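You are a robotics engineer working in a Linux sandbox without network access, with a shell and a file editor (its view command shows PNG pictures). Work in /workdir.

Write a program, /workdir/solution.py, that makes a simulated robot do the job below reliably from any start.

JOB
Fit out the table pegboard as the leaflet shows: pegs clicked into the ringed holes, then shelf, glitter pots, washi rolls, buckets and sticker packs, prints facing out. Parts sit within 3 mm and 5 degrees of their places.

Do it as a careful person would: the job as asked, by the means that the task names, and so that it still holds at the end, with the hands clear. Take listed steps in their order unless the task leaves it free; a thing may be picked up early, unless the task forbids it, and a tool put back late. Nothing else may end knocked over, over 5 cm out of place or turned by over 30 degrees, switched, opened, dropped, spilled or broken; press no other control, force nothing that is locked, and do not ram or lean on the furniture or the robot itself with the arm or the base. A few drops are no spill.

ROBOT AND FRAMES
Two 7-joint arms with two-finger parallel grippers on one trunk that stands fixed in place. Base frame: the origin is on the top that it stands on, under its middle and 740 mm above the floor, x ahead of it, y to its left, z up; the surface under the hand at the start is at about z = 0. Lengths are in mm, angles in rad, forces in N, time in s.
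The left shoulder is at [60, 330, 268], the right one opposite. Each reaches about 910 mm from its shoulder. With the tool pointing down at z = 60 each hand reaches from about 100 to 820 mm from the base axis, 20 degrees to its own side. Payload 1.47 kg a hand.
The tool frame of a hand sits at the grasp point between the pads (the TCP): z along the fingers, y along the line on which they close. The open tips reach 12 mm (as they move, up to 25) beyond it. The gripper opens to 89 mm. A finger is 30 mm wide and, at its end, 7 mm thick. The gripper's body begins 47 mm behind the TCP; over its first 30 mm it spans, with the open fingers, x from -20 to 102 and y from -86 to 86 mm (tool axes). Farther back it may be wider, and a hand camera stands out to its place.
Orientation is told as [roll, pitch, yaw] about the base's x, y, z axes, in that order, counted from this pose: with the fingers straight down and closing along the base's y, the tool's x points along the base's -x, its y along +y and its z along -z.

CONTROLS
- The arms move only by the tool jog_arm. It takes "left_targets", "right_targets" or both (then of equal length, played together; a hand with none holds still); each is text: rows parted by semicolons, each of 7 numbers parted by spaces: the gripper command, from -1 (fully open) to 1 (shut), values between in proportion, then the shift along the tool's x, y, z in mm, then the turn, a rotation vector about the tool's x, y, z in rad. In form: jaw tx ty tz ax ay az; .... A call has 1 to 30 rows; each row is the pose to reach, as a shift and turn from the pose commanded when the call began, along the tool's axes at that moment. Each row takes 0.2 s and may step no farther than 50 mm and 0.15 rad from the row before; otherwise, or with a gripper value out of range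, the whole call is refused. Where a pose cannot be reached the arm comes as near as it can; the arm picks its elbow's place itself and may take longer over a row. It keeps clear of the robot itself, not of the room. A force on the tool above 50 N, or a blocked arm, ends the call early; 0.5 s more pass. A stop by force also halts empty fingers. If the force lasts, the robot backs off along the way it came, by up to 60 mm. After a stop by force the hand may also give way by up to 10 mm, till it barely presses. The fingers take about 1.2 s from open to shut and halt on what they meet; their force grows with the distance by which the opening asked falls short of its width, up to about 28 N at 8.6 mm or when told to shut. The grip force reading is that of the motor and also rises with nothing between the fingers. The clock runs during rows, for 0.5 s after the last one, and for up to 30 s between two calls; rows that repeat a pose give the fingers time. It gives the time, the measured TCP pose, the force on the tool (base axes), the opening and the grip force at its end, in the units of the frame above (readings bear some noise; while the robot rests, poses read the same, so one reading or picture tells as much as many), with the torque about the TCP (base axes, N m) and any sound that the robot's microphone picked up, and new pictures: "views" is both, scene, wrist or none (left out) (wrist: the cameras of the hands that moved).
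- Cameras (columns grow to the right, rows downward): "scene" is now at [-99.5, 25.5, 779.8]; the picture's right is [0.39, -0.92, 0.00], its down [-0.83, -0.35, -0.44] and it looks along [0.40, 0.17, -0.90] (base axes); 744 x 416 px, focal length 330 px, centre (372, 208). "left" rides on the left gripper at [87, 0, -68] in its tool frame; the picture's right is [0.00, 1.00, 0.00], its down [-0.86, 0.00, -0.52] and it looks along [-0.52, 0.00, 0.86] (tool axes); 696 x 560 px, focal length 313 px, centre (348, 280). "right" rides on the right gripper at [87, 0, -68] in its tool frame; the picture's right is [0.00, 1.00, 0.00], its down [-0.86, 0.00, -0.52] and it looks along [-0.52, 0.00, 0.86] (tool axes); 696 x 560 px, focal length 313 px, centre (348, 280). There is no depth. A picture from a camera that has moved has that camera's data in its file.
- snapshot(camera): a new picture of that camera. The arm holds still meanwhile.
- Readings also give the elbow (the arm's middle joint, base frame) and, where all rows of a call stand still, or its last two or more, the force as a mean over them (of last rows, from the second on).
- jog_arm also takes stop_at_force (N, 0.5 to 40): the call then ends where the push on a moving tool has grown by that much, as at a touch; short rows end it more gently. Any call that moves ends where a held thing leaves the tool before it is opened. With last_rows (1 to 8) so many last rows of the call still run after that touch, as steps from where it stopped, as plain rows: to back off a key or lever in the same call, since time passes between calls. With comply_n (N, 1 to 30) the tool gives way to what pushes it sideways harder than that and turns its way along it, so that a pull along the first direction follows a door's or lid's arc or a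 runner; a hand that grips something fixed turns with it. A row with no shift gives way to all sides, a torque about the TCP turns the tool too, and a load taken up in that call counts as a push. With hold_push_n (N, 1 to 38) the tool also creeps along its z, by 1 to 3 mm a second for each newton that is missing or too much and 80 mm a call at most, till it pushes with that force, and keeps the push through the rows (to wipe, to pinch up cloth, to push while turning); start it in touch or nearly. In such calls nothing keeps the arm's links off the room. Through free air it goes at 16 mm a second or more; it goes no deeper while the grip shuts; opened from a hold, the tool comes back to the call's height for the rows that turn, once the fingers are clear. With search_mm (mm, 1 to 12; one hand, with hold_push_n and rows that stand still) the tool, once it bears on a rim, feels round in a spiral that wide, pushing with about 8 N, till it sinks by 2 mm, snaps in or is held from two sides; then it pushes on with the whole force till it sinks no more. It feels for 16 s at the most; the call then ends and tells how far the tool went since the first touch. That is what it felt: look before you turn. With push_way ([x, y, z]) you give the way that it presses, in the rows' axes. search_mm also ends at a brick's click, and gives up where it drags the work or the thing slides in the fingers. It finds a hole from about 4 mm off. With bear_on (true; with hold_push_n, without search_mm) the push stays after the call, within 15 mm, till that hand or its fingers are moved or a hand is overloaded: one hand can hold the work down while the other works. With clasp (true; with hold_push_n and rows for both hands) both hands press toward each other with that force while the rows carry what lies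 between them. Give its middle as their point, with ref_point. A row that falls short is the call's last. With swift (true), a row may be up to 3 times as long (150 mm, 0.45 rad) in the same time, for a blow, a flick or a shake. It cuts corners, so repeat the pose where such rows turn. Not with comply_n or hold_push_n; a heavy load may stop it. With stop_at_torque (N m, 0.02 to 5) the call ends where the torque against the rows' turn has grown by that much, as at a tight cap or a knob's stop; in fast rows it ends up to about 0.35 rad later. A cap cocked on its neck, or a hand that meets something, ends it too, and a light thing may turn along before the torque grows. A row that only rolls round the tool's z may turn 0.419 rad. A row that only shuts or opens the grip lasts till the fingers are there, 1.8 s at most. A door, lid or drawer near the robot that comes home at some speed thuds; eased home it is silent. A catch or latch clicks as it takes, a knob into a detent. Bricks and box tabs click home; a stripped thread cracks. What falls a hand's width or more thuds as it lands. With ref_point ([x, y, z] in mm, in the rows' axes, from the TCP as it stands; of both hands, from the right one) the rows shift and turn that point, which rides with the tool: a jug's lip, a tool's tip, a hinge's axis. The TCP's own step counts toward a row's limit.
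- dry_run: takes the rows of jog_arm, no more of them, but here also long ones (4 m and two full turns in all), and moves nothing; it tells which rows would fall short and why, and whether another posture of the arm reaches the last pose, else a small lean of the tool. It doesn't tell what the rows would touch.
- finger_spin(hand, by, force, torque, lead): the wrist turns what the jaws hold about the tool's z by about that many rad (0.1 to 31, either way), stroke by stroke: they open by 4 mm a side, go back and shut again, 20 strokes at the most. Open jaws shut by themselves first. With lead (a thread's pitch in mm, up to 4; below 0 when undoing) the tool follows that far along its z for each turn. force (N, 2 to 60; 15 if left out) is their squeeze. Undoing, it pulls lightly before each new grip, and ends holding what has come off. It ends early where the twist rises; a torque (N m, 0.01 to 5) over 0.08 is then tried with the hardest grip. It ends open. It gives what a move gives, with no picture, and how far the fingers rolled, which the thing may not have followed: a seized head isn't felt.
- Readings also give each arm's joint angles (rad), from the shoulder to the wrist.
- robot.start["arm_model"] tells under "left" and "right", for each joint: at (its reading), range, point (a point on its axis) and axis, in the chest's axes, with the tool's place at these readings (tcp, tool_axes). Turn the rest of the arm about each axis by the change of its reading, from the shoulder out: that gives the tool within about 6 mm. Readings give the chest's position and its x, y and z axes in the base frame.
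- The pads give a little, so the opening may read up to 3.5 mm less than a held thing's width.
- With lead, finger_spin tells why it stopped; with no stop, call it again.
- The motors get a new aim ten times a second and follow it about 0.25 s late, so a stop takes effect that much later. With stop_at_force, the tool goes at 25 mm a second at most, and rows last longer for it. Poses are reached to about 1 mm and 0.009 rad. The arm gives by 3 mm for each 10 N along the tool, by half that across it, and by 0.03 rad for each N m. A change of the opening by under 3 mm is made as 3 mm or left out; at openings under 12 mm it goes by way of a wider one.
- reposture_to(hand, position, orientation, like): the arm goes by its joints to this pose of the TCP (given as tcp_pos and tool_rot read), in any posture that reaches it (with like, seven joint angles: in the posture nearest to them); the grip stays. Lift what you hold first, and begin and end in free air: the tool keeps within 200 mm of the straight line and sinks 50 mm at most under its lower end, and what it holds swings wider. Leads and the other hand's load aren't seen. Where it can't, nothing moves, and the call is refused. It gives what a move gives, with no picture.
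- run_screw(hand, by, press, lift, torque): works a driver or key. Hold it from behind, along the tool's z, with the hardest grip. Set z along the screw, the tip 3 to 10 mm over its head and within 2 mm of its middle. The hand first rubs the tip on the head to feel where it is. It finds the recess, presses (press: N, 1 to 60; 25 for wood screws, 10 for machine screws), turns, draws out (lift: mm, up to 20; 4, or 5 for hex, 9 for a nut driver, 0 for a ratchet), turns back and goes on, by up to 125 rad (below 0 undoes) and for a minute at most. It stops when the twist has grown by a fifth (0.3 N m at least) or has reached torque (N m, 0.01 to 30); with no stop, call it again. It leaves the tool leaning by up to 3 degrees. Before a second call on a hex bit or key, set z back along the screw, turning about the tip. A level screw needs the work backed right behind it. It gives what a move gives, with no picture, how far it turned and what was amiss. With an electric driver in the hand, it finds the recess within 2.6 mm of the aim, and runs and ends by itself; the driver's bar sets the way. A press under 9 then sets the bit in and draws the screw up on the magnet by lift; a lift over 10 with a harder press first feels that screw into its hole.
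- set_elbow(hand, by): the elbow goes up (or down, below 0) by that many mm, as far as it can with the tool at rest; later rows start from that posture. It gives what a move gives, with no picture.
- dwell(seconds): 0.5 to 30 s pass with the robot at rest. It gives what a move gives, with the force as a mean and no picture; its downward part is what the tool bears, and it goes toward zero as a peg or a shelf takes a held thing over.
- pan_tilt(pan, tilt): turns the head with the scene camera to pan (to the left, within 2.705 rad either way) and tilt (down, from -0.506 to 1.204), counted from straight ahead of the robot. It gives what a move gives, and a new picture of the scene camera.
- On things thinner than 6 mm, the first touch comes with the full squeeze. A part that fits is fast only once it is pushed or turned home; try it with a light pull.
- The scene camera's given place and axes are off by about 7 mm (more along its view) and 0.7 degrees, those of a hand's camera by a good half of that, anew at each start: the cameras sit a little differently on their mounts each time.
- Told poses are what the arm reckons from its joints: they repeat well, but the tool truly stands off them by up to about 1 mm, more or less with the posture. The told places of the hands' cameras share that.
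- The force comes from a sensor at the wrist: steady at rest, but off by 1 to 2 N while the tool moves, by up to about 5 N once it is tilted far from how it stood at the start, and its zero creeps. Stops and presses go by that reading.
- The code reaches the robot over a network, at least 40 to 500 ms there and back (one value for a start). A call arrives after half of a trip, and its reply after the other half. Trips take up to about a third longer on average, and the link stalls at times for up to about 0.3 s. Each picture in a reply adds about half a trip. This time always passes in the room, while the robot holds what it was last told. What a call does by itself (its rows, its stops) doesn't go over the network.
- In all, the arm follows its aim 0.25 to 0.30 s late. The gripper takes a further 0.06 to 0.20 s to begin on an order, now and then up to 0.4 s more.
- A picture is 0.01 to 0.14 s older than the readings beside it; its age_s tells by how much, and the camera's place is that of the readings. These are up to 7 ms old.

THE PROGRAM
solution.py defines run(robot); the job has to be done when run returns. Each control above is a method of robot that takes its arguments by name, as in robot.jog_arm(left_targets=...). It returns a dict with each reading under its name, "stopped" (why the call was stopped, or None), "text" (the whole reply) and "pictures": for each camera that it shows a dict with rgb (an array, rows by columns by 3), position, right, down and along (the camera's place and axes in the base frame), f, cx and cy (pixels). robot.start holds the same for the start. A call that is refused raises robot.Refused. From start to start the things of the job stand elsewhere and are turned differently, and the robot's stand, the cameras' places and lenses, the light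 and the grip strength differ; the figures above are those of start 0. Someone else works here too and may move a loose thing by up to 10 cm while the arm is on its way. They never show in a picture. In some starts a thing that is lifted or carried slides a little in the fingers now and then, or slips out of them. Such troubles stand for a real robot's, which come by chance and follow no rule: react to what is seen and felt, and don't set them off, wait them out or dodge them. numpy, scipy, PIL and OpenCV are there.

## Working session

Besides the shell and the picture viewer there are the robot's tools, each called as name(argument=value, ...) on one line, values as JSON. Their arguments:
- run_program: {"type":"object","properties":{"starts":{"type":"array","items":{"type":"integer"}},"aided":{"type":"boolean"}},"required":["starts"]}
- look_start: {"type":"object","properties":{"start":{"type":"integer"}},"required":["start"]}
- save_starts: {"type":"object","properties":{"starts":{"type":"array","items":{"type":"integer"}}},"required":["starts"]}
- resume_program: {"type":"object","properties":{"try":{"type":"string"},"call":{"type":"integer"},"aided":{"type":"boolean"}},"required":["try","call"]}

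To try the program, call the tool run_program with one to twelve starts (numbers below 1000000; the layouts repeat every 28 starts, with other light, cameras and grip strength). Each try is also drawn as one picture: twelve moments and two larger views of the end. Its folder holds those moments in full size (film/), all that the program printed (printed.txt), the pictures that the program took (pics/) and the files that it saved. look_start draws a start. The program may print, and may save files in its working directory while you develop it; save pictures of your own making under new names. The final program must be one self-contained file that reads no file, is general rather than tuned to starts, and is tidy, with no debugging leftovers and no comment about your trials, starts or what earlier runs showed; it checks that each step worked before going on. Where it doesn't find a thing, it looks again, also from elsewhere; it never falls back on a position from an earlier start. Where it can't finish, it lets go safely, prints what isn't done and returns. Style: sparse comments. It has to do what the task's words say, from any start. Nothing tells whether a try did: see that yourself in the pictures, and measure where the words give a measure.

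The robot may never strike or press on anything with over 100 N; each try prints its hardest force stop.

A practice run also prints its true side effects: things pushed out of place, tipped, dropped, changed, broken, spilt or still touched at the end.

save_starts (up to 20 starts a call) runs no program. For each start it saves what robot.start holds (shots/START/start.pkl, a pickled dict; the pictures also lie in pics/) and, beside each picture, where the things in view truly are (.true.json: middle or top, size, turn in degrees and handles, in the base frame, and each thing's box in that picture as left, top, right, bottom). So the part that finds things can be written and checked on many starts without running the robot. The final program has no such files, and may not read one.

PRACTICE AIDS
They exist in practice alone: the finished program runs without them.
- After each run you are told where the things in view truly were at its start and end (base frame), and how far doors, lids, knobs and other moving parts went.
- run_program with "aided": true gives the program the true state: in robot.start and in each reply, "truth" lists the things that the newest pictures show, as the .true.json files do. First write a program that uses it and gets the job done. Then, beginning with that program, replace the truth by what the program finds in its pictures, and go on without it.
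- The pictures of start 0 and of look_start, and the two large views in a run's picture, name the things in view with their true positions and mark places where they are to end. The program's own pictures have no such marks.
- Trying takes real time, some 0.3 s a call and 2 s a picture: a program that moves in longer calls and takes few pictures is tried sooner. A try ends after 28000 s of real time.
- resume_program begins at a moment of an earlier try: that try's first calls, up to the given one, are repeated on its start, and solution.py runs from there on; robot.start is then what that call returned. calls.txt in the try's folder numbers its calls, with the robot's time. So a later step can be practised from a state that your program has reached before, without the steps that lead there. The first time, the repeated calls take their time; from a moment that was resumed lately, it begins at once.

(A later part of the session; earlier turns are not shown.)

```bash
cd /workdir && cat parts/50_sight.py parts/60_eyes.py
```

```text
# ---------------------------------------------------------------- seeing

# hue and its tolerance in degrees, saturation range, brightness range (white is 1)
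COLOURS = {
    "white": (0, 360, 0.0, 0.25, 0.5, 9), "dark": (0, 360, 0.0, 1.1, 0.0, 0.5), "yellow": (48, 14, 0.5, 1.1, 0.4, 9),
    "teal": (165, 30, 0.3, 1.1, 0.07, 9), "wood": (32, 8, 0.28, 0.82, 0.16, 9), "core": (0, 360, 0.0, 0.38, 0.4, 9),
    "gold": (37, 11, 0.76, 1.1, 0.14, 9), "pink": (340, 16, 0.3, 1.1, 0.14, 9), "blue": (220, 18, 0.5, 1.1, 0.1, 9),
    "black": (0, 360, 0.0, 1.1, 0.0, 0.22), "red": (3, 13, 0.5, 1.1, 0.09, 9), "vivid": (0, 360, 0.5, 1.1, 0.2, 9),
}
CELL = 4


def within(value, low, high, soft):
    return np.clip(np.minimum(value - low, high - value) / soft + 1, 0, 1)


def sample(image, uv):
    flat = (uv.reshape(-1, 2) - 0.5).astype(np.float32)
    flat = np.vstack([flat, np.zeros((-len(flat) % 1024 + 1024, 2), np.float32)]).reshape(-1, 1024, 2)
    values = cv2.remap(image, flat, None, cv2.INTER_LINEAR, borderMode=cv2.BORDER_REPLICATE)
    return values.reshape((-1,) + image.shape[2:])[:uv.size // 2].reshape(uv.shape[:-1] + image.shape[2:])


class View:
    """One picture with the pose of its camera, and what of it the robot hides."""

    def __init__(self, picture, camera, mount, white, body):
        self.camera = camera
        self.told = frame(picture["position"], picture["along"], np.array(picture["right"], float))
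        self.pose = self.told @ mount
        self.f, self.centre = picture["f"], np.array([picture["cx"], picture["cy"]], float)
        self.rgb = np.asarray(picture["rgb"])[..., :3]
        self.size = np.array(self.rgb.shape[1::-1])
        smooth = cv2.GaussianBlur(self.rgb.astype(np.float32), (0, 0), 0.7)
        self.slopes = [cv2.Sobel(smooth, cv2.CV_32F, i, 1 - i, ksize=3, scale=0.125) for i in (1, 0)]
        self.level = cv2.GaussianBlur(smooth.max(2), (0, 0), 2.0) + 30
        self.grain = self.grain_of(0.8, 0.03)
        self.balance(white)
        self.body_depth = self.depth_of(placed(inv(self.pose), body))
        if camera in HANDS:
            self.body_depth[int(0.89 * len(self.body_depth)):] = 0

    def grain_of(self, blur, faint):
        """The direction of the edges, as a doubled angle, times how clear they are."""
        gx, gy = (g / self.level[..., None] for g in self.slopes)
        xx, xy, yy = (cv2.GaussianBlur((a * b).sum(2), (0, 0), blur) for a, b in ((gx, gx), (gx, gy), (gy, gy)))
        return np.dstack([xx - yy, 2 * xy]) / (xx + yy + faint ** 2)[..., None]

    def softened(self):
        view = copy.copy(self)
        view.grain = self.grain_of(2.6, 0.025)
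        return view

    def apart_from(self, colour, solids):
        """A copy in which a colour counts for less where the solids show."""
        view, depth = copy.copy(self), cast(self.pose[:3, 3], self.rays(2) @ self.pose[:3, :3].T, solids, 0.5)
        view.tints = {**self.tints, colour: self.tint(colour) * (1 - 0.5 * cv2.resize(np.float32(depth < 1e3), tuple(self.size)))}
        return view

    def rays(self, cell):
        u, v = np.meshgrid(*(np.arange(0, n, cell) + cell / 2 for n in self.size))
        return unit(np.dstack([(u - self.centre[0]) / self.f, (v - self.centre[1]) / self.f, np.ones_like(u)]))

    def balance(self, white=None):
        smooth = cv2.GaussianBlur(self.rgb.astype(np.float32), (0, 0), 0.8)
        if white is None:
            least = smooth.min(2)
            white = np.median(smooth[(least > np.percentile(least, 75)) & (least <= np.percentile(least, 92))], 0)
        self.hsv = cv2.cvtColor(smooth / np.float32(white), cv2.COLOR_RGB2HSV)
        contrast = self.level / cv2.blur(self.level, (41, 41))
        self.tints = {"dim": within(contrast, 0, 0.9, 0.12), "light": within(contrast, 1.05, 9, 0.12)}

    def depth_of(self, balls):
        rays = self.rays(CELL).astype(np.float32)
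        balls = balls[(balls[:, 2] > -balls[:, 3] / 2) & (norm(balls[:, :3], axis=1) > balls[:, 3] + 22)].astype(np.float32)
        along = rays @ balls[:, :3].T
        hit = ((balls[:, :3] ** 2).sum(1) - along ** 2 < (balls[:, 3] + 1.5) ** 2) & (along > 0)
        return np.where(hit, along - 25, 1e4).min(2, initial=1e4)

    def tint(self, name):
        if name not in self.tints:
            hue, spread, pale, deep, dim, bright = COLOURS[name]
            h, s, v = np.moveaxis(self.hsv, 2, 0)
            self.tints[name] = (within(wrap(h - hue, 360), -spread, spread, 8) * within(s, pale, deep, 0.1)
                                * within(np.sqrt(v), np.sqrt(dim), np.sqrt(bright), 0.1)).astype(np.float32)
        return self.tints[name]

    def pixels(self, points):
        return self.centre + self.f * points[..., :2] / np.maximum(points[..., 2:], 1)

    def shows(self, points, uv):
        """Whether points (camera frame) are in the picture and not behind the robot."""
        cell = (np.clip(uv, 0, self.size - 1) / CELL).astype(int)
        inside = (uv > 4).all(-1) & (uv < self.size - 4).all(-1) & (points[..., 2] > 20)
        return inside & (norm(points, axis=-1) < self.body_depth[cell[..., 1], cell[..., 0]])

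    def sees(self, points):
        points = apply(inv(self.pose), points)
        return self.shows(points, self.pixels(points))

    def covered(self, points, solids):
        """Whether solids lie between points (base frame) and the camera."""
        to_eye = self.pose[:3, 3] - points
        return cast(points + 6 * unit(to_eye), unit(to_eye), solids) < norm(to_eye, axis=-1) - 31

    def trace(self, shape, T):
        """The outline of a shape at poses T (camera frame): its points, pixels, normals and what is in sight."""
        local, tangents, facing = shape.outline(-np.einsum("nji,nj->ni", T[:, :3, :3], T[:, :3, 3]))
        points = apply(T, local)
        uv = self.pixels(points)
        way = unit(self.pixels(points + tangents @ np.swapaxes(T[:, :3, :3], 1, 2)) - uv)
        return local, points, uv, way[..., ::-1] * (1, -1), facing & self.shows(points, uv)

    def outline_match(self, shape, poses, solids=()):
        _, points, uv, normal, seen = self.trace(shape, inv(self.pose) @ poses)
        if solids:
            seen &= ~self.covered(apply(self.pose, points), solids)
        grain = sample(self.grain, uv)
        match = grain[..., 0] * (normal[..., 0] ** 2 - normal[..., 1] ** 2) + 2 * grain[..., 1] * normal.prod(-1)
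        return np.array([(np.maximum(match, 0) ** 2 * seen).mean(1), seen.mean(1)])

    def colour_match(self, shape, colour, poses, solids=()):
        """For each of the shape's colours, how much of it is right and how much is in sight."""
        T, sums = inv(self.pose) @ poses, []
        for label, rows in shape.patches.items():
            name, points = label.split()[0], apply(T, rows[:, :3])
            uv = self.pixels(points)
            seen = self.shows(points, uv) & (np.einsum("nij,pj,npi->np", T[:, :3, :3], rows[:, 3:], unit(points), optimize=True) < -0.25)
            if solids:
                seen &= ~self.covered(apply(self.pose, points), solids)
            match = sample(self.tint(colour if name in ("own", "other") else name), uv)
            sums.append([((1 - match if name == "other" else match) * seen).mean(1), seen.mean(1)])
        return np.array(sums)

    def edge_offsets(self, uv, normal, reach):
        """How far along each normal the likeliest edge lies (pixels), and how clear it is."""
        steps = np.linspace(-1, 1, 21)
        way = normal[..., ::-1] * (1, -1)
        at = uv[:, None, None] + (normal * reach[:, None])[:, None, None] * steps[:, None, None] + way[:, None, None] * [[-1.3], [0], [1.3]]
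        slope = sum(sample(g, at).mean(2) * normal[:, i, None, None] for i, g in enumerate(self.slopes))
        slope = norm(slope, axis=2)
        strength = slope / sample(self.level, uv)[:, None]
        strength = strength / (strength + 0.03)
        peaks = (slope[:, 1:-1] >= slope[:, :-2]) & (slope[:, 1:-1] > slope[:, 2:])
        merit = peaks * strength[:, 1:-1] ** 2 * np.exp(-steps[1:-1] ** 2)
        n, k = np.arange(len(uv)), merit.argmax(1) + 1
        before, top, after = slope[n, k - 1], slope[n, k], slope[n, k + 1]
        fraction = np.clip(0.5 * (before - after) / (before - 2 * top + after - 1e-9), -0.5, 0.5)
        return (steps[k] + fraction * 0.1) * reach, strength[n, k] ** 2 * peaks.any(1)


def nudge(x):
    return shift(x[:3]) @ turn(x[3:])


def adjust(sights, sigma, reaches, solids=(), start=0.0):
    """Values x, spread by sigma about zero, that lay outlines on edges. A sight is (view, shape, x -> pose in the camera)."""
    sigma = np.array(sigma, float)
    x, hidden = start / sigma, {}
    for reach in reaches:
        rows = []
        for n, (view, shape, place) in enumerate(sights):
            T = place(x * sigma)
            local, points, uv, normal, seen = (v[0] for v in view.trace(shape, T[None]))
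            if n not in hidden:
                hidden[n] = view.covered(apply(view.pose, points), solids)
            local, points, uv, normal = (v[seen & ~hidden[n]] for v in (local, points, uv, normal))
            if len(uv) < 4:
                continue
            span = np.maximum(reach * view.f / points[:, 2], 2.0)
            offset, clear = view.edge_offsets(uv, normal, span)
            slopes = [((view.pixels(apply(place((x + d) * sigma), local)) - uv) * normal).sum(1) * 100 for d in np.eye(len(x)) / 100]
            rows.append(np.column_stack([offset, clear * min(1, 120 / len(uv)), span, *slopes]))
        if not rows:
            break
        rows = np.vstack(rows)
        offset, clear, span, J = *rows[:, :3].T, rows[:, 3:]
        step = 0 * x
        for scale in (0.6, 0.4, 0.3, 0.25):
            weight = clear / (1 + ((offset - J @ step) / (scale * span)) ** 2) ** 2
            step = np.linalg.solve(J.T * weight @ J + np.eye(len(x)), J.T * weight @ offset - x)
        x = x + step
    return x * sigma


def fit(shape, pose, views, sigma, axes=np.eye(4), reaches=(5, 3, 1.5, 0.8, 0.8), solids=(), start=None):
    """The pose near the given one that suits the views best; sigma is its spread along and about the given axes."""
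    pivot = shift(pose[:3, 3] - axes[:3, 3]) @ axes

    def changed(x):
        return pivot @ nudge(x) @ inv(pivot) @ pose

    sights = [(view, shape, lambda x, view=view: inv(view.pose) @ changed(x)) for view in views]
    first = np.eye(4) if start is None else inv(pivot) @ start @ inv(pose) @ pivot
    return changed(adjust(sights, sigma, reaches, solids, np.r_[first[:3, 3], rotvec_of(first)]))


def colour_scores(shape, colour, poses, views, solids=()):
    right, seen = np.swapaxes(sum(view.colour_match(shape, colour, poses, solids) for view in views), 0, 1)
    unseen = np.array([[0.7 if isinstance(shape, Kind) and label != "own" else 0.33] for label in shape.patches])
    return (right + 0.03 * unseen) / (seen + 0.03)


def outline_score(shape, poses, views, solids=()):
    right, seen = sum(view.outline_match(shape, poses, solids) for view in views)
    return right / (seen + 0.04)


def likeness(shape, colour, poses, views, outline=True, solids=()):
    """How well a thing at each pose explains the views, by its colours and its outline: 0 to 1."""
    scores = []
    for some in np.array_split(poses, len(poses) // 4000 + 1):
        score = colour_scores(shape, colour, some, views, solids).prod(0) ** (1 / len(shape.patches))
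        scores.append(np.sqrt(score * outline_score(shape, some, views, solids)) if outline else score)
    return np.concatenate(scores)


def swivelled(shape, pose, views, solids, span=30):
    """The pose, for a bucket with its turn read from the handle."""
    if shape is not BUCKET:
        return pose
    poses = pose @ np.array([turn(Z * a * DEG) for a in range(-span, span + 1)])
    pose = poses[outline_score(HANDLE, poses, views, solids).argmax()]
    return fit(BUCKET, pose, views, (1, 1, 1, 0.01, 0.01, 0.04), pose, (1.2, 0.8, 0.8), solids)


def jitter(poses, sigma, copies, random, axes=np.eye(4)):
    poses = np.repeat(poses, copies, 0)
    noise = random.normal(0, 1, (len(poses), 6)) * sigma
    noise[::copies] = 0
    poses[:, :3, 3] += noise[:, :3] @ axes[:3, :3].T
    poses[:, :3, :3] = Rotation.from_rotvec(noise[:, 3:] @ axes[:3, :3].T).as_matrix() @ poses[:, :3, :3]
    return poses


def locate(shape, colour, seeds, views, sigma, solids=(), count=1):
    """The likeliest poses near any of the seeds, as (likeness, pose), best first."""
    random, sigma = np.random.default_rng(0), np.array(sigma, float)
    poses = seeds[np.argsort(-likeness(shape, colour, seeds, views, False))[:900]]
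    for keep, scale in ((150, 0.6), (60, 0.3), (200, 0)):
        poses = poses[np.argsort(-likeness(shape, colour, poses, views))[:keep]]
        if scale:
            poses = jitter(poses, sigma * scale, 6, random)
    found = []
    while len(poses) and len(found) < count:
        pose = fit(shape, poses[0], views, sigma, reaches=(3, 2, 1.2, 0.8, 0.8), solids=solids)
        found.append((likeness(shape, colour, pose[None], views, True, solids)[0], pose))
        apart = norm(apply(poses, shape.edges[::7, :3]).mean(1) - apply(poses[0], shape.edges[::7, :3]).mean(0), axis=1)
        poses = poses[apart > 8]
    return sorted(found, key=lambda f: -f[0])


def relocate(shape, colour, pose, views, sigma, axes=np.eye(4), solids=(), count=900):
    """(likeness, pose) of a thing that is thought to be at pose, give or take sigma."""
    seeds = jitter(pose[None], np.array(sigma), count, np.random.default_rng(0), axes)
    starts = seeds[np.argsort(-likeness(shape, colour, seeds, views))[:4]]
    poses = np.array([fit(shape, pose, views, sigma, axes, reaches, solids, start)
                      for start, reaches in [(pose, (4, 2.5, 1.5, 0.8, 0.8))] + [(T, (2, 1.2, 0.8, 0.8)) for T in starts]])
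    scores = [likeness(shape, colour, T[None], views, True, solids)[0] for T in poses]
    return max(scores), swivelled(shape, poses[np.argmax(scores)], views, solids)


def retrace(kind, colour, pose, views, spreads, axes, solids):
    """The pose of a thing that may have moved by any of the spreads; the farther, the better the views must bear it out."""
    random, poses = np.random.default_rng(0), []
    for sigma in spreads:
        seeds = jitter(pose[None], sigma, 1200, random, axes)
        for start in (pose, *seeds[np.argsort(-likeness(kind, colour, seeds, views))[:3]]):
            poses.append(kind.aligned(fit(kind, pose, views, sigma, axes, (2, 1.2, 0.8, 0.8), solids, start), pose))

    def merit(T):
        colours = 0.3 + 0.7 * colour_scores(kind, colour, T[None], views, solids).mean()
        distance, angle = gap(T, pose)
        return np.sqrt(colours * outline_score(kind, T[None], views, solids)[0]) - 0.015 * np.log1p((distance ** 2 + (angle / DEG) ** 2) / 2.25)

    best = max(poses, key=merit)
    return swivelled(kind, best, views, solids, 12) if merit(best) > 0.38 else pose


def spread_over(xs, ys, zs, yaws, rest=np.eye(4)):
    grid = np.array(list(itertools.product(xs, ys, zs)), float).reshape(-1, 3)
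    poses = np.tile(np.array([turn(Z * yaw) @ rest for yaw in yaws]), (len(grid), 1, 1))
    poses[:, :3, 3] += np.repeat(grid, len(yaws), 0)
    return poses



# ---------------------------------------------------------------- looking

SIGHT_TILT = turn(-X * 12 * DEG)
BOARD_SPREAD = np.array([8, 8, 4, 0.002, 0.002, 0.05])


def towards(azimuth, elevation):
    return heading(azimuth * DEG) * np.cos(elevation * DEG) + Z * np.sin(elevation * DEG)


class Eyes:
    """Takes pictures, and knows the board and how the hands' cameras truly sit."""

    def __init__(self, rig):
        self.rig = rig
        self.mount = dict.fromkeys(("scene", *HANDS), np.eye(4))
        self.white = dict.fromkeys(("scene", *HANDS))
        self.told = {}
        for hand in HANDS:
            picture = rig.now["pictures"][hand]
            self.told[hand] = inv(rig.tool(hand)) @ frame(picture["position"], picture["along"], np.array(picture["right"], float))
        self.board, self.sightings = None, []

    def view(self, camera, picture=None):
        if picture is None:
            self.rig.come_to_rest()
            picture = self.rig.call("snapshot", camera=camera)["pictures"][camera]
        body = np.vstack([self.rig.body(hand, balls=hand_balls(self.rig.opening(hand))) for hand in HANDS])
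        return View(picture, camera, self.mount[camera], self.white[camera], body)

    def aim(self, hand, target, eyes, costs=0.0, rolls=range(0, 360, 45), opening=None):
        """The easiest move that shows the target to the hand's camera from one of the given places."""
        paths, prices = [], []
        for eye, cost in zip(eyes, np.zeros(len(eyes)) + costs):
            upright = frame(eye, target - eye, np.cross(target - eye, Z + 0.01 * X))
            for roll in rolls:
                paths.append([upright @ turn(Z * roll * DEG) @ SIGHT_TILT @ inv(self.told[hand])])
                prices.append(cost)
        return self.rig.choose(hand, paths, hand_balls(opening or self.rig.opening(hand)), 25, costs=np.array(prices))

    def look(self, move, opening=0):
        if move is None:
            raise Trouble("no place to look from")
        self.rig.travel(move.hand, move.first, move.path[0])
        if self.rig.opening(move.hand) < opening - 10:
            self.rig.jog(move.hand, opening=opening)
        return self.view(move.hand)

    def look_from(self, target, elevations, distance=340.0, azimuths=range(0, 360, 30), hands=None, unlike=()):
        """A picture of a spot by the hand that is nearer to it: unhindered, from a side unlike some views', best from the first elevation."""
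        rig, options = self.rig, list(itertools.product(azimuths, elevations))
        ways = np.array([towards(*option) for option in options])
        spots = target + np.vstack([10 * Z, 10 * Z + 25 * ring_of(4)])
        hidden = cast(spots[:, None], ways, rig.room(("floors", "unknown")) + TRUNK + list(COLUMN.values()))
        costs = abs(elevations[0] - np.array(options)[:, 1]) / 20 + 6 * ((hidden > 0) & (hidden < distance)).mean(0)
        for view in unlike:
            costs += 25 * np.maximum(ways @ unit(view.pose[:3, 3] - target) - 0.75, 0)
        for hand in hands or sorted(HANDS, key=lambda h: norm(SHOULDER[h] - target) - 120 * rig.parked(OTHER[h])):
            try:
                rig.make_way(hand)
                return self.look(self.aim(hand, target, target + ways * distance, costs, opening=FULL_OPEN), FULL_OPEN)
            except Trouble:
                continue
        return None

    def look_beside(self, hand):
        """A second picture from a short way to the side, for depth."""
        rig, tool = self.rig, self.rig.tool(hand)
        sides = sorted((1, -1), key=lambda s: s * tool[0, 1])
        for side, (aside, up) in itertools.product(sides, ((80, 0), (80, 35), (55, 0), (55, 50))):
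            T = shift(up * Z) @ tool @ shift(side * aside * Y)
            if rig.hand_room(line([tool, T])[2:], rig.tool_balls(hand)).min() > 10 and rig.can_follow(hand, [T]):
                rig.jog(hand, [T])
                view = self.view(hand)
                rig.jog(hand, [tool])
                return view
        return None

    def look_across(self, hand, points, hiders):
        """A picture, by the other hand, of points that lie at this hand's fingers."""
        rig, target = self.rig, points.mean(0)
        ways = np.array([towards(a, e) for a in range(116, 245, 16) for e in (12, 26, 40, 54, 68)])
        rays = columns((points[:, None] + ways[:, None, None] * np.r_[8:60:7, 60:230:20][:, None]).reshape(-1, 3), 0)
        rays = rays.reshape(len(ways), len(points), -1, 4)
        body = rig.body(hand, balls=hand_balls(rig.opening(hand)))
        hidden = np.array([np.minimum(ball_gap(some, body) - 3, clearance(some, hiders)) < 0 for some in rays]).mean(1)
        costs = 5 * hidden + 5 * np.maximum(0.65 - abs(ways @ rig.tool(hand)[:3, 1]), 0)
        options = [(way, cost, d) for way, cost in zip(ways, costs) if cost < costs.min() + 3 for d in (230, 320, 430)]
        try:
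            return self.look(self.aim(OTHER[hand], target, [target + way * d for way, _, d in options], [c + d / 120 for _, c, d in options]))
        except Trouble:
            return None

    def put_board(self, pose):
        self.board = pose
        self.rig.over_table = apply(pose, OVER_TABLE)
        self.rig.solids["board"], self.rig.solids["feet"] = BOARD.at(pose)[:1], BOARD.at(pose)[1:]
        self.rig.solids["surroundings"] = [(pose @ T, half, False) for T, half, _ in (BACK_WALL, LEAFLET, CLOTHES)]

    def find_board(self):
        seeds = spread_over(np.arange(440, 700, 8), np.arange(-400, 600, 8), [LOWEST_ROW], np.array([-8, 0, 8]) * DEG)
        picture = self.rig.now["pictures"]["scene"]
        for pan in (0.0, 0.4, -0.4, None):
            likely, pose = locate(BOARD_AFAR, "yellow", seeds, [self.view("scene", picture)], BOARD_SPREAD)[0]
            if likely > 0.4:
                pose[2, 3] = LOWEST_ROW
                return self.put_board(pose)
            if pan is None:
                raise Trouble("the pegboard was not found")
            picture = self.rig.call("pan_tilt", pan=pan, tilt=1.0)["pictures"]["scene"]

    def sight(self, view, guess=None, hiders=()):
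        """Where a hand's view shows the board. Each good sighting betters the board's pose and the cameras' mounts."""
        guess = self.board if guess is None else guess
        holes = apply(guess, HOLES)
        seen = view.sees(holes) & (unit(holes - view.pose[:3, 3]) @ guess[:3, 0] > 0.25) & ~view.covered(holes, hiders)
        if seen.sum() < 5:
            return None
        pose = fit(BOARD, guess, [view], (3, 3, 3, 0.01, 0.01, 0.01), guess, (3, 2, 1.2, 0.8, 0.8), hiders)
        if likeness(BOARD, None, pose[None], [view], True, hiders)[0] < 0.45:
            return None
        in_camera = inv(view.pose) @ pose
        focus = np.average(HOLES[seen], 0, norm(holes[seen] - view.pose[:3, 3], axis=1) ** -4)
        self.sightings.append((view.camera, view.told, in_camera, focus))
        self.calibrate()
        view.pose = view.told @ self.mount[view.camera]
        return view.pose @ in_camera

    def anchor(self, view, hiders):
        """Sets a view right by the board that it shows; returns what takes true poses to those that its arm tells."""
        board = self.sight(view, hiders=hiders)
        error = np.eye(4) if board is None else board @ inv(self.board)
        view.pose = inv(error) @ view.pose
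        return error

    def calibrate(self):
        start = shift((*self.board[:2, 3], LOWEST_ROW))
        sigma = np.r_[200, 200, 0.3, 0.0005, 0.0005, 0.1, np.tile([2.5, 2.5, 3.5, 0.005, 0.005, 0.005], 2)]

        def unpack(x):
            board, left, right = map(nudge, (x * sigma).reshape(3, 6))
            return start @ board, {"left": left, "right": right}

        def misses(x):
            board, mount = unpack(x)
            errors = np.array([inv(board) @ told @ mount[hand] @ in_camera for hand, told, in_camera, _ in self.sightings])
            shifts = [apply(error, focus) - focus for error, (*_, focus) in zip(errors, self.sightings)]
            return np.r_[np.ravel(shifts) / 0.6, rotvec_of(errors).ravel() / 0.002, x]

        board, mount = unpack(least_squares(misses, np.zeros(18), loss="soft_l1", f_scale=2, x_scale="jac", ftol=1e-4).x)
        self.put_board(board)
        self.mount.update(mount)

    def study_board(self, hand):
        """Looks at the board from unlike poses, and takes white from its stripes."""
        target = apply(self.board, hole(3, 1.4))
        target[1] += np.clip(SHOULDER[hand][1] - target[1], -90, 90)
        shades = []
        for azimuth, elevation, rolls in ((215, 25, (-70, -90)), (180, 40, (0, 180)), (145, 25, (70, 90)), (180, 25, (0, 45, -45)), (180, 55, (0, 180))):
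            options = list(itertools.product((0, 15, -15, 30, -30, 50, -50), (0, 15, 30), (260, 330, 420)))
            eyes = [target + towards(azimuth + a, elevation + e) * d for a, e, d in options]
            costs = [abs(a) / 15 + e / 20 + (d - 260) / 100 for a, e, d in options]
            try:
                view = self.look(self.aim(hand, target, eyes, costs, rolls))
            except Trouble:
                continue
            seeds = self.board @ spread_over(np.arange(-28, 29, 4), np.arange(-168, 169, 4), (-5, 0, 5), [0])
            pose = self.sight(view, locate(BOARD, None, seeds, [view], (4, 4, 4, 0.01, 0.01, 0.02))[0][1])
            if pose is not None:
                spots = apply(pose, BOARD.patches["white"][:, :3])
                shades.append(sample(view.rgb, view.pixels(apply(inv(view.pose), spots[view.sees(spots)]))))
            if len(shades) == 3:
                break
        if not shades:
            raise Trouble(f"the {hand} camera does not see the pegboard")
        self.white[hand] = np.median(np.vstack(shades), 0)
```

```bash
cd /workdir && cat parts/70_stock.py parts/75_hunt.py
```

```text
# ---------------------------------------------------------------- what lies where

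class Thing:
    """Something on the table. A part has a place: its pose on the board, or on the shelf for a pot."""

    def __init__(self, name, kind, colour=None, place=None, needs=()):
        self.name, self.kind, self.colour, self.place, self.needs = name, kind, colour, place, needs
        self.pose = self.last_seen = self.socket = None
        self.fallen = self.hung = self.done = False
        self.misses = self.mends = self.searches = self.troubles = 0
        self.doubted = []
        self.trouble = "what it rests on is not in place"


def leaflet():
    """The parts, step by step."""
    def on(column, row, out, up, pose):
        return shift(hole(column, row) + (-out, 0, up)) @ pose

    across = turn(-Z * np.pi / 2)
    pegs = {ring: Thing(f"peg {n + 1}", PEG, "wood", on(*ring, PEG_OUT - 42.5, 0, OUT_OF_BOARD)) for n, ring in enumerate(RINGED)}
    shelf = Thing("shelf", SHELF, "wood", on(1, 2, 32, 9.5, across), [pegs[0, 2], pegs[2, 2]])
    pots = [Thing(f"{colour} pot", POT, colour, shift((x, 0, 24.5)), [shelf]) for colour, x in (("gold", -60), ("pink", 0), ("blue", 60))]
    rolls = [Thing(f"{colour} roll", ROLL, colour, on(n, 0, 32.5, -8.8, OUT_OF_BOARD), [pegs[n, 0]])
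             for n, colour in enumerate(("black", "pink", "teal"))]
    buckets = [Thing(f"{colour} bucket", BUCKET, colour, on(n, 1, 44.3, -39, across), [pegs[n, 1]]) for colour, n in (("teal", 4), ("red", 6))]
    packs = [Thing(f"{name} pack", PACK, colour, on(n, 3, 29.7, -35.5, across), [pegs[n, 3]])
             for name, colour, n in (("star", "black", 4), ("dot", "white", 6))]
    return [*pegs.values(), shelf, *pots, *rolls, *buckets, *packs]


PEG_OUT, BLOCK_SURE, IN_SIGHT = 66.6, 0.5, 0.45
RESTING = np.array([4, 4, 0.3, 0.006, 0.006, 0.1])
LEANING = np.array([4, 4, 2.5, 0.04, 0.04, 0.1])
FALLEN = np.array([4, 4, 3, 0.08, 0.08, 0.1])


class Stock:
    """Finds the things on the table and keeps the model of the room up to date."""

    def __init__(self, rig, eyes):
        self.rig, self.eyes = rig, eyes
        self.trays = self.peg_tray, self.rack_tray = Thing("peg tray", PEG_TRAY, "wood"), Thing("rack tray", RACK_TRAY, "wood")
        self.parts = leaflet()
        self.shelf = self.of(SHELF)[0]
        for peg, socket in zip(self.of(PEG), SOCKETS):
            peg.socket = socket

    def of(self, kind):
        return [part for part in self.parts if part.kind is kind]

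    def in_block(self):
        return [part for part in self.parts if part.socket is not None]

    def goal(self, part):
        return (self.shelf.pose if part.kind is POT else self.eyes.board) @ part.place

    def note(self, thing, pose):
        """Records where a thing is; None for one that is in the hand or lost."""
        thing.pose = pose
        thing.last_seen = thing.last_seen if pose is None else pose[:3, 3]
        self.rig.solids[thing.name] = [] if pose is None else thing.kind.at(pose)
        self.rig.solids["floors"] = [TABLE] + [box(t.pose, (*TRAY_INSIDE * 2, TRAY_FLOOR * 2)) for t in self.trays if t.pose is not None]
        if thing is self.peg_tray:
            for peg in self.in_block():
                self.note(peg, None if pose is None else pose @ peg.socket)

    def doubt(self, part):
        """What was taken for a fallen part may be something else, and a socket may be empty."""
        if part.fallen or part.socket is not None and part.troubles > 2:
            part.doubted.append(part.pose[:3, 3])
            part.socket = None
            self.note(part, None)

    def floor(self, points):
        height = np.zeros(len(points))
        for tray in self.trays:
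            if tray.pose is not None:
                height[(abs(apply(inv(tray.pose), points)[:, :2]) < TRAY_INSIDE).all(1)] = TRAY_FLOOR
        if self.peg_tray.pose is not None:
            height[(abs(apply(inv(self.peg_tray.pose @ BLOCK), points)[:, :2]) < 60).all(1)] = BLOCK_TOP
        return height

    def hiders(self, *things):
        """What may stand between a camera and the things; only one that has fallen gets behind a tray's parts or the board."""
        low = () if any(thing.fallen for thing in things) else ("board", "feet", *(tray.name for tray in self.trays))
        return self.rig.room(("floors", "surroundings", "unknown", *low, *(thing.name for thing in things)))

    def spots(self, spacing, around=None, radius=None):
        """A grid over the top in front of the board, off the robot and the fixed things."""
        points = np.array(list(itertools.product(np.arange(-630, 0, spacing), np.arange(-640, 570, spacing), [-LOWEST_ROW])))
        points = apply(self.eyes.board, points)
        keep = points[:, 0] > -60
        if around is not None:
            keep &= norm(points[:, :2] - around[:2], axis=1) < radius
        fixed = TRUNK[:1] + list(COLUMN.values()) + self.rig.solids["surroundings"]
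        return points[keep & (clearance(columns(points + 20 * Z, 0)[:, None], fixed) > 0)]

    def seeds(self, thing, around=None, radius=None):
        """The poses in which a thing may stand."""
        kind, special = thing.kind, []
        if kind is PACK and self.rack_tray.pose is not None:
            leans = [turn(Z * yaw) @ turn(-X * 7 * DEG) @ shift(47.5 * Z) for yaw in (0, np.pi)]
            special = [self.rack_tray.pose @ RACK @ shift((x, y, 0)) @ T for x in range(-80, 81, 4) for y in (-3, 0, 3) for T in leans]
        if kind is PEG and self.peg_tray.pose is not None:
            special = [self.peg_tray.pose @ socket for socket in SOCKETS if not any(socket is peg.socket for peg in self.in_block())]
        rests, points = np.reshape(kind.rests, (-1, 4, 4)), self.spots(kind.spacing, around, radius)
        if thing not in self.trays and len(points):
            points[:, 2] = self.floor(points)
            points = points[clearance(columns(points + 14 * Z, 0)[:, None], self.hiders(thing)) > 0]
        poses = np.tile(rests, (len(points), 1, 1))
        poses[:, :3, 3] += np.repeat(points, len(rests), 0)
        return np.vstack([poses, np.reshape(special, (-1, 4, 4))])

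    @staticmethod
    def spread(thing):
        return FALLEN if thing.fallen else LEANING if thing.kind in (SHELF, PACK) else RESTING

    def matches(self, thing, seeds, views, count):
        """(likeness, how much of it is in sight, pose) for the best fits of a thing near the seeds."""
        kind, hiders, spread = thing.kind, self.hiders(thing), self.spread(thing)
        for likely, pose in locate(kind, thing.colour, seeds, views, spread, hiders, count) if len(seeds) and views else []:
            if kind is BUCKET:
                likely, pose = relocate(kind, thing.colour, swivelled(kind, pose, views, hiders, 90), views, spread / 2, solids=hiders)
            if self.has_room(thing, pose):
                yield likely, sum(view.outline_match(kind, pose[None], hiders)[1, 0] for view in views), pose

    def find(self, thing, views, around=None, radius=None):
        """Looks for a standing thing in the views; notes it and says so where it is found."""
        for likely, seen, pose in self.matches(thing, self.seeds(thing, around, radius), views, 3):
            if likely > thing.kind.sure and seen > IN_SIGHT:
                self.note(thing, pose)
                return True
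        return False

    def has_room(self, thing, pose):
        solids = self.rig.room(("floors", "surroundings", "unknown", thing.name, *(tray.name for tray in self.trays)))
        return thing in self.trays or (clearance(placed(pose, thing.kind.load * (1, 1, 1, 0.4))[:, None], solids) < 0).mean() < 0.25

    def missing(self):
        things = [*self.trays, self.shelf, *self.of(ROLL), *self.of(BUCKET), *self.of(POT), *self.of(PACK)]
        return [thing for thing in things if thing.pose is None]

    def sweep(self, things, views, looks):
        """Looks over more and more of the table till the things are found."""
        unseen = self.spots(50)
        for look in range(looks + 1):
            things = [thing for thing in things if not self.find(thing, views)]
            if not things or look == looks:
                break
            shown = sum(view.sees(unseen) / np.maximum(norm(unseen - view.pose[:3, 3], axis=1) / 400, 1) ** 4 for view in views)
            need = np.exp(-2 * shown - (norm(apply(inv(self.eyes.board), unseen)[:, :2] + (300, 0), axis=1) / 520) ** 4)
            target = unseen[(np.exp(-(norm(unseen[:, None] - unseen, axis=2) / 110) ** 2) @ need).argmax()]
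            view = self.eyes.look_from(target, (70, 55, 88))
            views = views + [view] if view else views
            unseen = unseen if view else unseen[norm(unseen - target, axis=1) > 120]

    def survey(self):
        rig, eyes = self.rig, self.eyes
        eyes.find_board()
        rig.solids["unknown"] = [box(shift((400, 0, 0)), (900, 3000, 230))]
        views = []
        for hand in ("right", "left"):
            rig.make_way(hand)
            eyes.study_board(hand)
            for out in (190, 400):
                target = apply(eyes.board, (-out, 260 * SIDE[hand], 15 - LOWEST_ROW))
                views += filter(None, [eyes.look_from(target, (88, 75, 62), hands=[hand])])
        for view in views:
            view.pose = view.told @ eyes.mount[view.camera]
        self.sweep(self.missing(), views, 5)
        del rig.solids["unknown"]

    def seek(self, thing):
        """Looks for a lost thing, or for the tray of a peg that is not in its socket."""
        thing = thing if thing.socket is None else self.peg_tray
        self.note(thing, None)
        if thing.searches < 2 and thing in self.trays:
            views = [self.eyes.look_from(thing.last_seen, elevations) for elevations in ((88, 75, 62), (55, 45, 65)) if thing.last_seen is not None]
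            self.sweep([thing], list(filter(None, views)), 5)
        elif thing.searches < 2:
            thing.fallen = True
            Hunt(self, thing).run()
        if thing.pose is None:
            thing.searches += 1
            raise Trouble("it is not to be found")
        if thing.kind is PEG and self.peg_tray.pose is not None:
            thing.socket = next((s for s in SOCKETS if norm((self.peg_tray.pose @ s - thing.pose)[:3, 3]) < 6), None)
            thing.fallen = thing.socket is None

    def review(self, views, closely=False):
        """Looks afresh for the loose things that the views should show well, but do not; closely, it fits the others anew."""
        for thing in (*self.trays, *self.parts):
            if thing.pose is None or thing.hung or thing.socket is not None:
                continue
            kind, hiders, points, before = thing.kind, self.hiders(thing), apply(thing.pose, thing.kind.edges[::2, :3]), thing.pose
            shares = [(view.sees(points) & ~view.covered(points, hiders)).mean() * (norm((view.pose - before)[:3, 3]) < 380) for view in views]
            good = [view for view, share in zip(views, shares) if share > (0.4 if closely else 0.8)]
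            was = likeness(kind, thing.colour, before[None], good, True, hiders)[0] if good else 1
            if good and (closely or was < 0.4):
                likely, pose = relocate(kind, thing.colour, before, good, self.spread(thing), solids=hiders, count=400)
                if likely > max(was + 0.04, kind.sure):
                    self.note(thing, pose)
                elif likely < 0.4 and max(shares) > 0.8 and not self.find(thing, views, before[:3, 3], 170) and thing not in self.trays:
                    self.note(thing, None)
                    fallen, thing.fallen = thing.fallen, True
                    lead = max(Hunt(self, thing, views).leads(), default=NO_LEAD)
                    thing.fallen, pose = (True, lead.pose) if lead.merit > kind.sure else (fallen, before)
                    self.note(thing, pose)

    def confirm_block(self, views):
        sockets = [inv(BLOCK) @ peg.socket for peg in self.in_block()]
        whole = Shape([rectangle(120, 120, BLOCK_TOP, 14)] + [moved(T, PEG.edges[:14]) for T in sockets],
                      {"wood": np.vstack([moved(T, PEG.patches["own"][6:]) for T in sockets])},
                      tubes=[np.c_[apply(T, PEG.tubes[3:, :3]), PEG.tubes[3:, 3:]] for T in sockets])
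        likely, pose = relocate(whole, None, self.peg_tray.pose @ BLOCK, views, (2.5, 2.5, 0.4, 0.004, 0.004, 0.02),
                                solids=self.hiders(*self.in_block()))
        if likely > BLOCK_SURE:
            self.note(self.peg_tray, pose @ inv(BLOCK))
        return likely > BLOCK_SURE

    def levelled(self, part, likely, pose, views):
        """The pose of a fallen part, set flat on the floor where the views allow it."""
        kind, hiders, pose = part.kind, self.hiders(part), part.kind.squared(pose)
        rest = max((T for stand in kind.stands for T in stand @ kind.twins), key=lambda T: T[2, :3] @ pose[2, :3])
        flat = turn(np.cross(pose[:3, :3] @ rest[2, :3], Z)) @ pose
        flat[:3, 3] = *pose[:2, 3], self.floor(pose[None, :3, 3])[0] + rest[2, 3]
        if rest[2, :3] @ pose[2, :3] < np.cos(6 * DEG) or abs(flat - pose)[2, 3] > 3:
            return pose
        flat = fit(kind, flat, views, RESTING * (0.5, 0.5, 0.3, 0.2, 0.2, 0.4), reaches=(2, 1.2, 0.8, 0.8), solids=hiders)
        return flat if likeness(kind, part.colour, flat[None], views, True, hiders)[0] > likely - 0.04 else pose

    def confirm(self, part, views):
        """Fits a loose part afresh in close views; False where it is not there."""
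        if part.socket is not None:
            return self.confirm_block(views)
        likely, pose = relocate(part.kind, part.colour, part.pose, views, self.spread(part) * 0.6, solids=self.hiders(part))
        if likely > part.kind.sure - 0.1:
            self.note(part, self.levelled(part, likely, pose, views) if part.fallen else pose)
        return likely > part.kind.sure - 0.1


# ---------------------------------------------------------------- hunting for a lost part

class Lead(namedtuple("Lead", "merit pose")):
    def __gt__(self, other):
        return self.merit > other.merit


NO_LEAD = Lead(0.0, None)
MAP_X, MAP_Y = np.arange(-622.0, 160, 4), np.arange(-640.0, 556, 4)
AROUND = np.arange(-170.0, 171, 2)


class Hunt:
    """Maps where the table shows edges of the part's colour that no known thing accounts for, and tries the part there in all poses."""

    def __init__(self, stock, part, views=()):
        self.stock, self.part, self.views, self.dismissed = stock, part, [], []
        self.random = stock.rig.random
        self.points = apply(stock.eyes.board, np.array(list(itertools.product(MAP_X, MAP_Y, [-LOWEST_ROW]))))
        self.points[:, 2] = stock.floor(self.points) + 8
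        self.last_seen = apply(stock.eyes.board, -300 * X) if part.last_seen is None else part.last_seen
        self.odds = 1 / (1 + (norm((self.points - self.last_seen)[:, :2], axis=1) / 300) ** 2)
        self.marks, self.weights, self.shown, self.fresh = np.zeros((4, len(self.points)))
        for view in views:
            self.add(view)

    def blurred(self, values, width):
        return cv2.GaussianBlur(values.reshape(len(MAP_X), -1), (0, 0), width / 4).ravel()

    def add(self, view):
        rig, eye = self.stock.rig, view.pose[:3, 3]
        distance = norm(self.points - eye, axis=1)
        seen = np.flatnonzero(view.sees(self.points) & (distance < 600))
        free = cast(eye, unit(self.points[seen] - eye), rig.room(["floors"]) + TRUNK + list(COLUMN.values()), 4) - distance[seen]
        self.shown[seen] += (300 / distance[seen]) ** 4 * (free > -25)
        seen = seen[free > 12]
        energy = sum((slope ** 2).sum(2) for slope in view.slopes) / view.level ** 2
        edges = (energy / (energy + 0.06 ** 2)) ** 2 * cv2.dilate(view.tint(self.part.colour), np.ones((5, 5)))
        marks = sample(cv2.GaussianBlur(edges, (0, 0), 1.6), view.pixels(apply(inv(view.pose), self.points[seen])))
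        self.marks[seen] += marks * (300 / distance[seen]) ** 2
        self.weights[seen] += (300 / distance[seen]) ** 2
        self.fresh[seen] = 1
        self.views = self.views[-3:] + [view]

    def settler(self, spot):
        """What lets poses near a spot down onto whatever is there."""
        stock, kind, top = self.stock, self.part.kind, spot[2] + 70
        above = [part.name for part in stock.parts if part.hung and part.kind not in (SHELF, POT)]
        origins = np.dstack([*np.meshgrid(spot[0] + AROUND, spot[1] + AROUND, indexing="ij"), np.full((len(AROUND),) * 2, top)])
        balls = kind.load[::len(kind.load) // 60 + 1]
        radii = np.minimum(balls[:, 3] / 1.2, kind.solids[0][1].min())
        heights = top - cast(origins, -Z, stock.rig.room(("board", "surroundings", *above)))
        heights = cv2.dilate(heights, cv2.getStructuringElement(cv2.MORPH_ELLIPSE, (int(radii.min() / 3) * 2 + 1,) * 2))

        def settle(poses):
            centres = apply(poses, balls[:, :3])
            i, j = (np.searchsorted(AROUND[:-1] + 1, centres[..., axis] - spot[axis]) for axis in (0, 1))
            poses[:, 2, 3] += (heights[i, j] + radii - centres[..., 2]).max(1)
            return poses

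        return settle

    def seeds(self, spot, views, count=16000):
        """The likeliest of all the ways in which the part may lie near a spot."""
        kind, colour, random = self.part.kind, self.part.colour, self.random
        settle, views = self.settler(spot), [view.softened() for view in views]
        poses = np.array(kind.falls)[random.integers(len(kind.falls), size=count)]
        tilts = random.normal(0, 1, (count, 3)) * (1, 1, 0) * random.choice([0, 0, 0.15, 0.4], (count, 1))
        poses[:, :3, :3] = Rotation.from_rotvec(tilts).as_matrix() @ about(2, random.uniform(0, 2 * np.pi, count)) @ poses[:, :3, :3]
        poses[:, :3, 3] = spot + random.normal(0, 10 + 0.35 * norm(kind.load[:, :3], axis=1).max(), (count, 3))
        poses = poses[np.argsort(-likeness(kind, colour, settle(poses), views, False))[:count // 4]]
        for keep, scale in ((250, 1.6), (150, 1.1), (100, 0.7)):
            poses = settle(jitter(poses[np.argsort(-likeness(kind, colour, poses, views))[:keep]], FALLEN * scale, 7, random))
        return poses

    def search(self, spot, views):
        """The best lead near a spot. Known things of the part's colour count for little."""
        stock, part, hiders = self.stock, self.part, self.stock.hiders(self.part)
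        alike = [solid for thing in (*stock.trays, *stock.parts) if thing.colour == part.colour for solid in stock.rig.solids.get(thing.name, ())]
        views = sorted((view for view in views if view.sees(spot[None])[0]), key=lambda v: norm(v.pose[:3, 3] - spot) + 300 * v.covered(spot, hiders))
        if not views:
            return NO_LEAD
        views, standing = views[:3], stock.seeds(part, spot, 50)
        standing = standing[norm(standing[:, :2, 3] - spot[:2], axis=1) < 110]
        discounted = [view.apart_from(part.colour, alike) for view in views]
        matches = [*stock.matches(part, self.seeds(spot, discounted), discounted, 2), *stock.matches(part, standing, views, 1)]
        return max((Lead(likely * min(seen / 0.8, 1) ** 0.3 - 0.03 * sum(norm(pose[:3, 3] - p) < 15 for p in part.doubted), pose)
                    for likely, seen, pose in matches), default=NO_LEAD)

    def leads(self, count=3):
        """Tries the most marked spots of those that were shown since the last time."""
        strength = self.blurred(self.marks / (self.weights + 0.25), 14) * np.sqrt(self.odds) * (self.blurred(self.fresh, 10) > 0.2)
        self.fresh[:], spots = 0, []
        while len(spots) < count:
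            for spot in self.dismissed + spots:
                strength[norm(self.points - spot, axis=1) < 55] = 0
            if strength.max() < 0.02:
                break
            spots.append(self.points[strength.argmax()])
        return [self.search(spot, self.views) for spot in spots]

    def look(self, target, elevations, distance, unlike=()):
        view = self.stock.eyes.look_from(target, elevations, distance, unlike=unlike)
        if view:
            self.add(view)
        return [view] if view else []

    def verify(self, spot):
        """Looks closely from two sides; notes the part if it is there."""
        stock, part = self.stock, self.part
        views = self.look(spot, (70, 85, 55, 40, 25), 230)
        views += self.look(spot, (50, 65, 35, 22), 230, views)
        stock.review(views, True)
        lead = self.search(spot, views)
        if lead.merit > part.kind.sure - 0.04:
            likely = likeness(part.kind, part.colour, lead.pose[None], views, True, stock.hiders(part))[0]
            stock.note(part, stock.levelled(part, likely, lead.pose, views))
        self.dismissed.append(spot)
        return part.pose is not None

    def run(self):
        stock, part, leads, closer_looks = self.stock, self.part, [], 0
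        if part.kind is POT and stock.shelf.hung and norm(self.last_seen - stock.shelf.pose[:3, 3]) < 130:
            middle = apply(stock.shelf.pose, 25 * Z)
            self.look(middle, (50, 35), 260, self.look(middle, (50, 35), 260))
            leads += [self.search(apply(stock.shelf.pose, (x, 0, 25)), self.views) for x in (-60, 0, 60)]
        below = self.points[(norm(self.points - self.last_seen, axis=1) + 1e3 * (self.points[:, 0] > stock.eyes.board[0, 3] - 80)).argmin()]
        views = self.look(below, (80, 88, 68, 55), 330)
        views += self.look(below, (50, 40, 62), 330, views)
        stock.review(views)
        leads.append(self.search(below, views))
        for look in range(9):
            leads += self.leads()
            while closer_looks < 3 + look // 2:
                lead = max((lead for lead in leads if lead.merit and all(norm(lead.pose[:3, 3] - spot) > 25 for spot in self.dismissed)), default=NO_LEAD)
                if lead.merit < part.kind.sure - 0.025 * look:
                    break
                closer_looks += 1
                if self.verify(lead.pose[:3, 3]):
                    return
            target = self.points[self.blurred(self.odds * np.exp(-3 * self.shown), 70).argmax()]
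            self.look(target, (65, 80, 50, 35, 20), 330)
            self.shown += norm(self.points - target, axis=1) < 110
```

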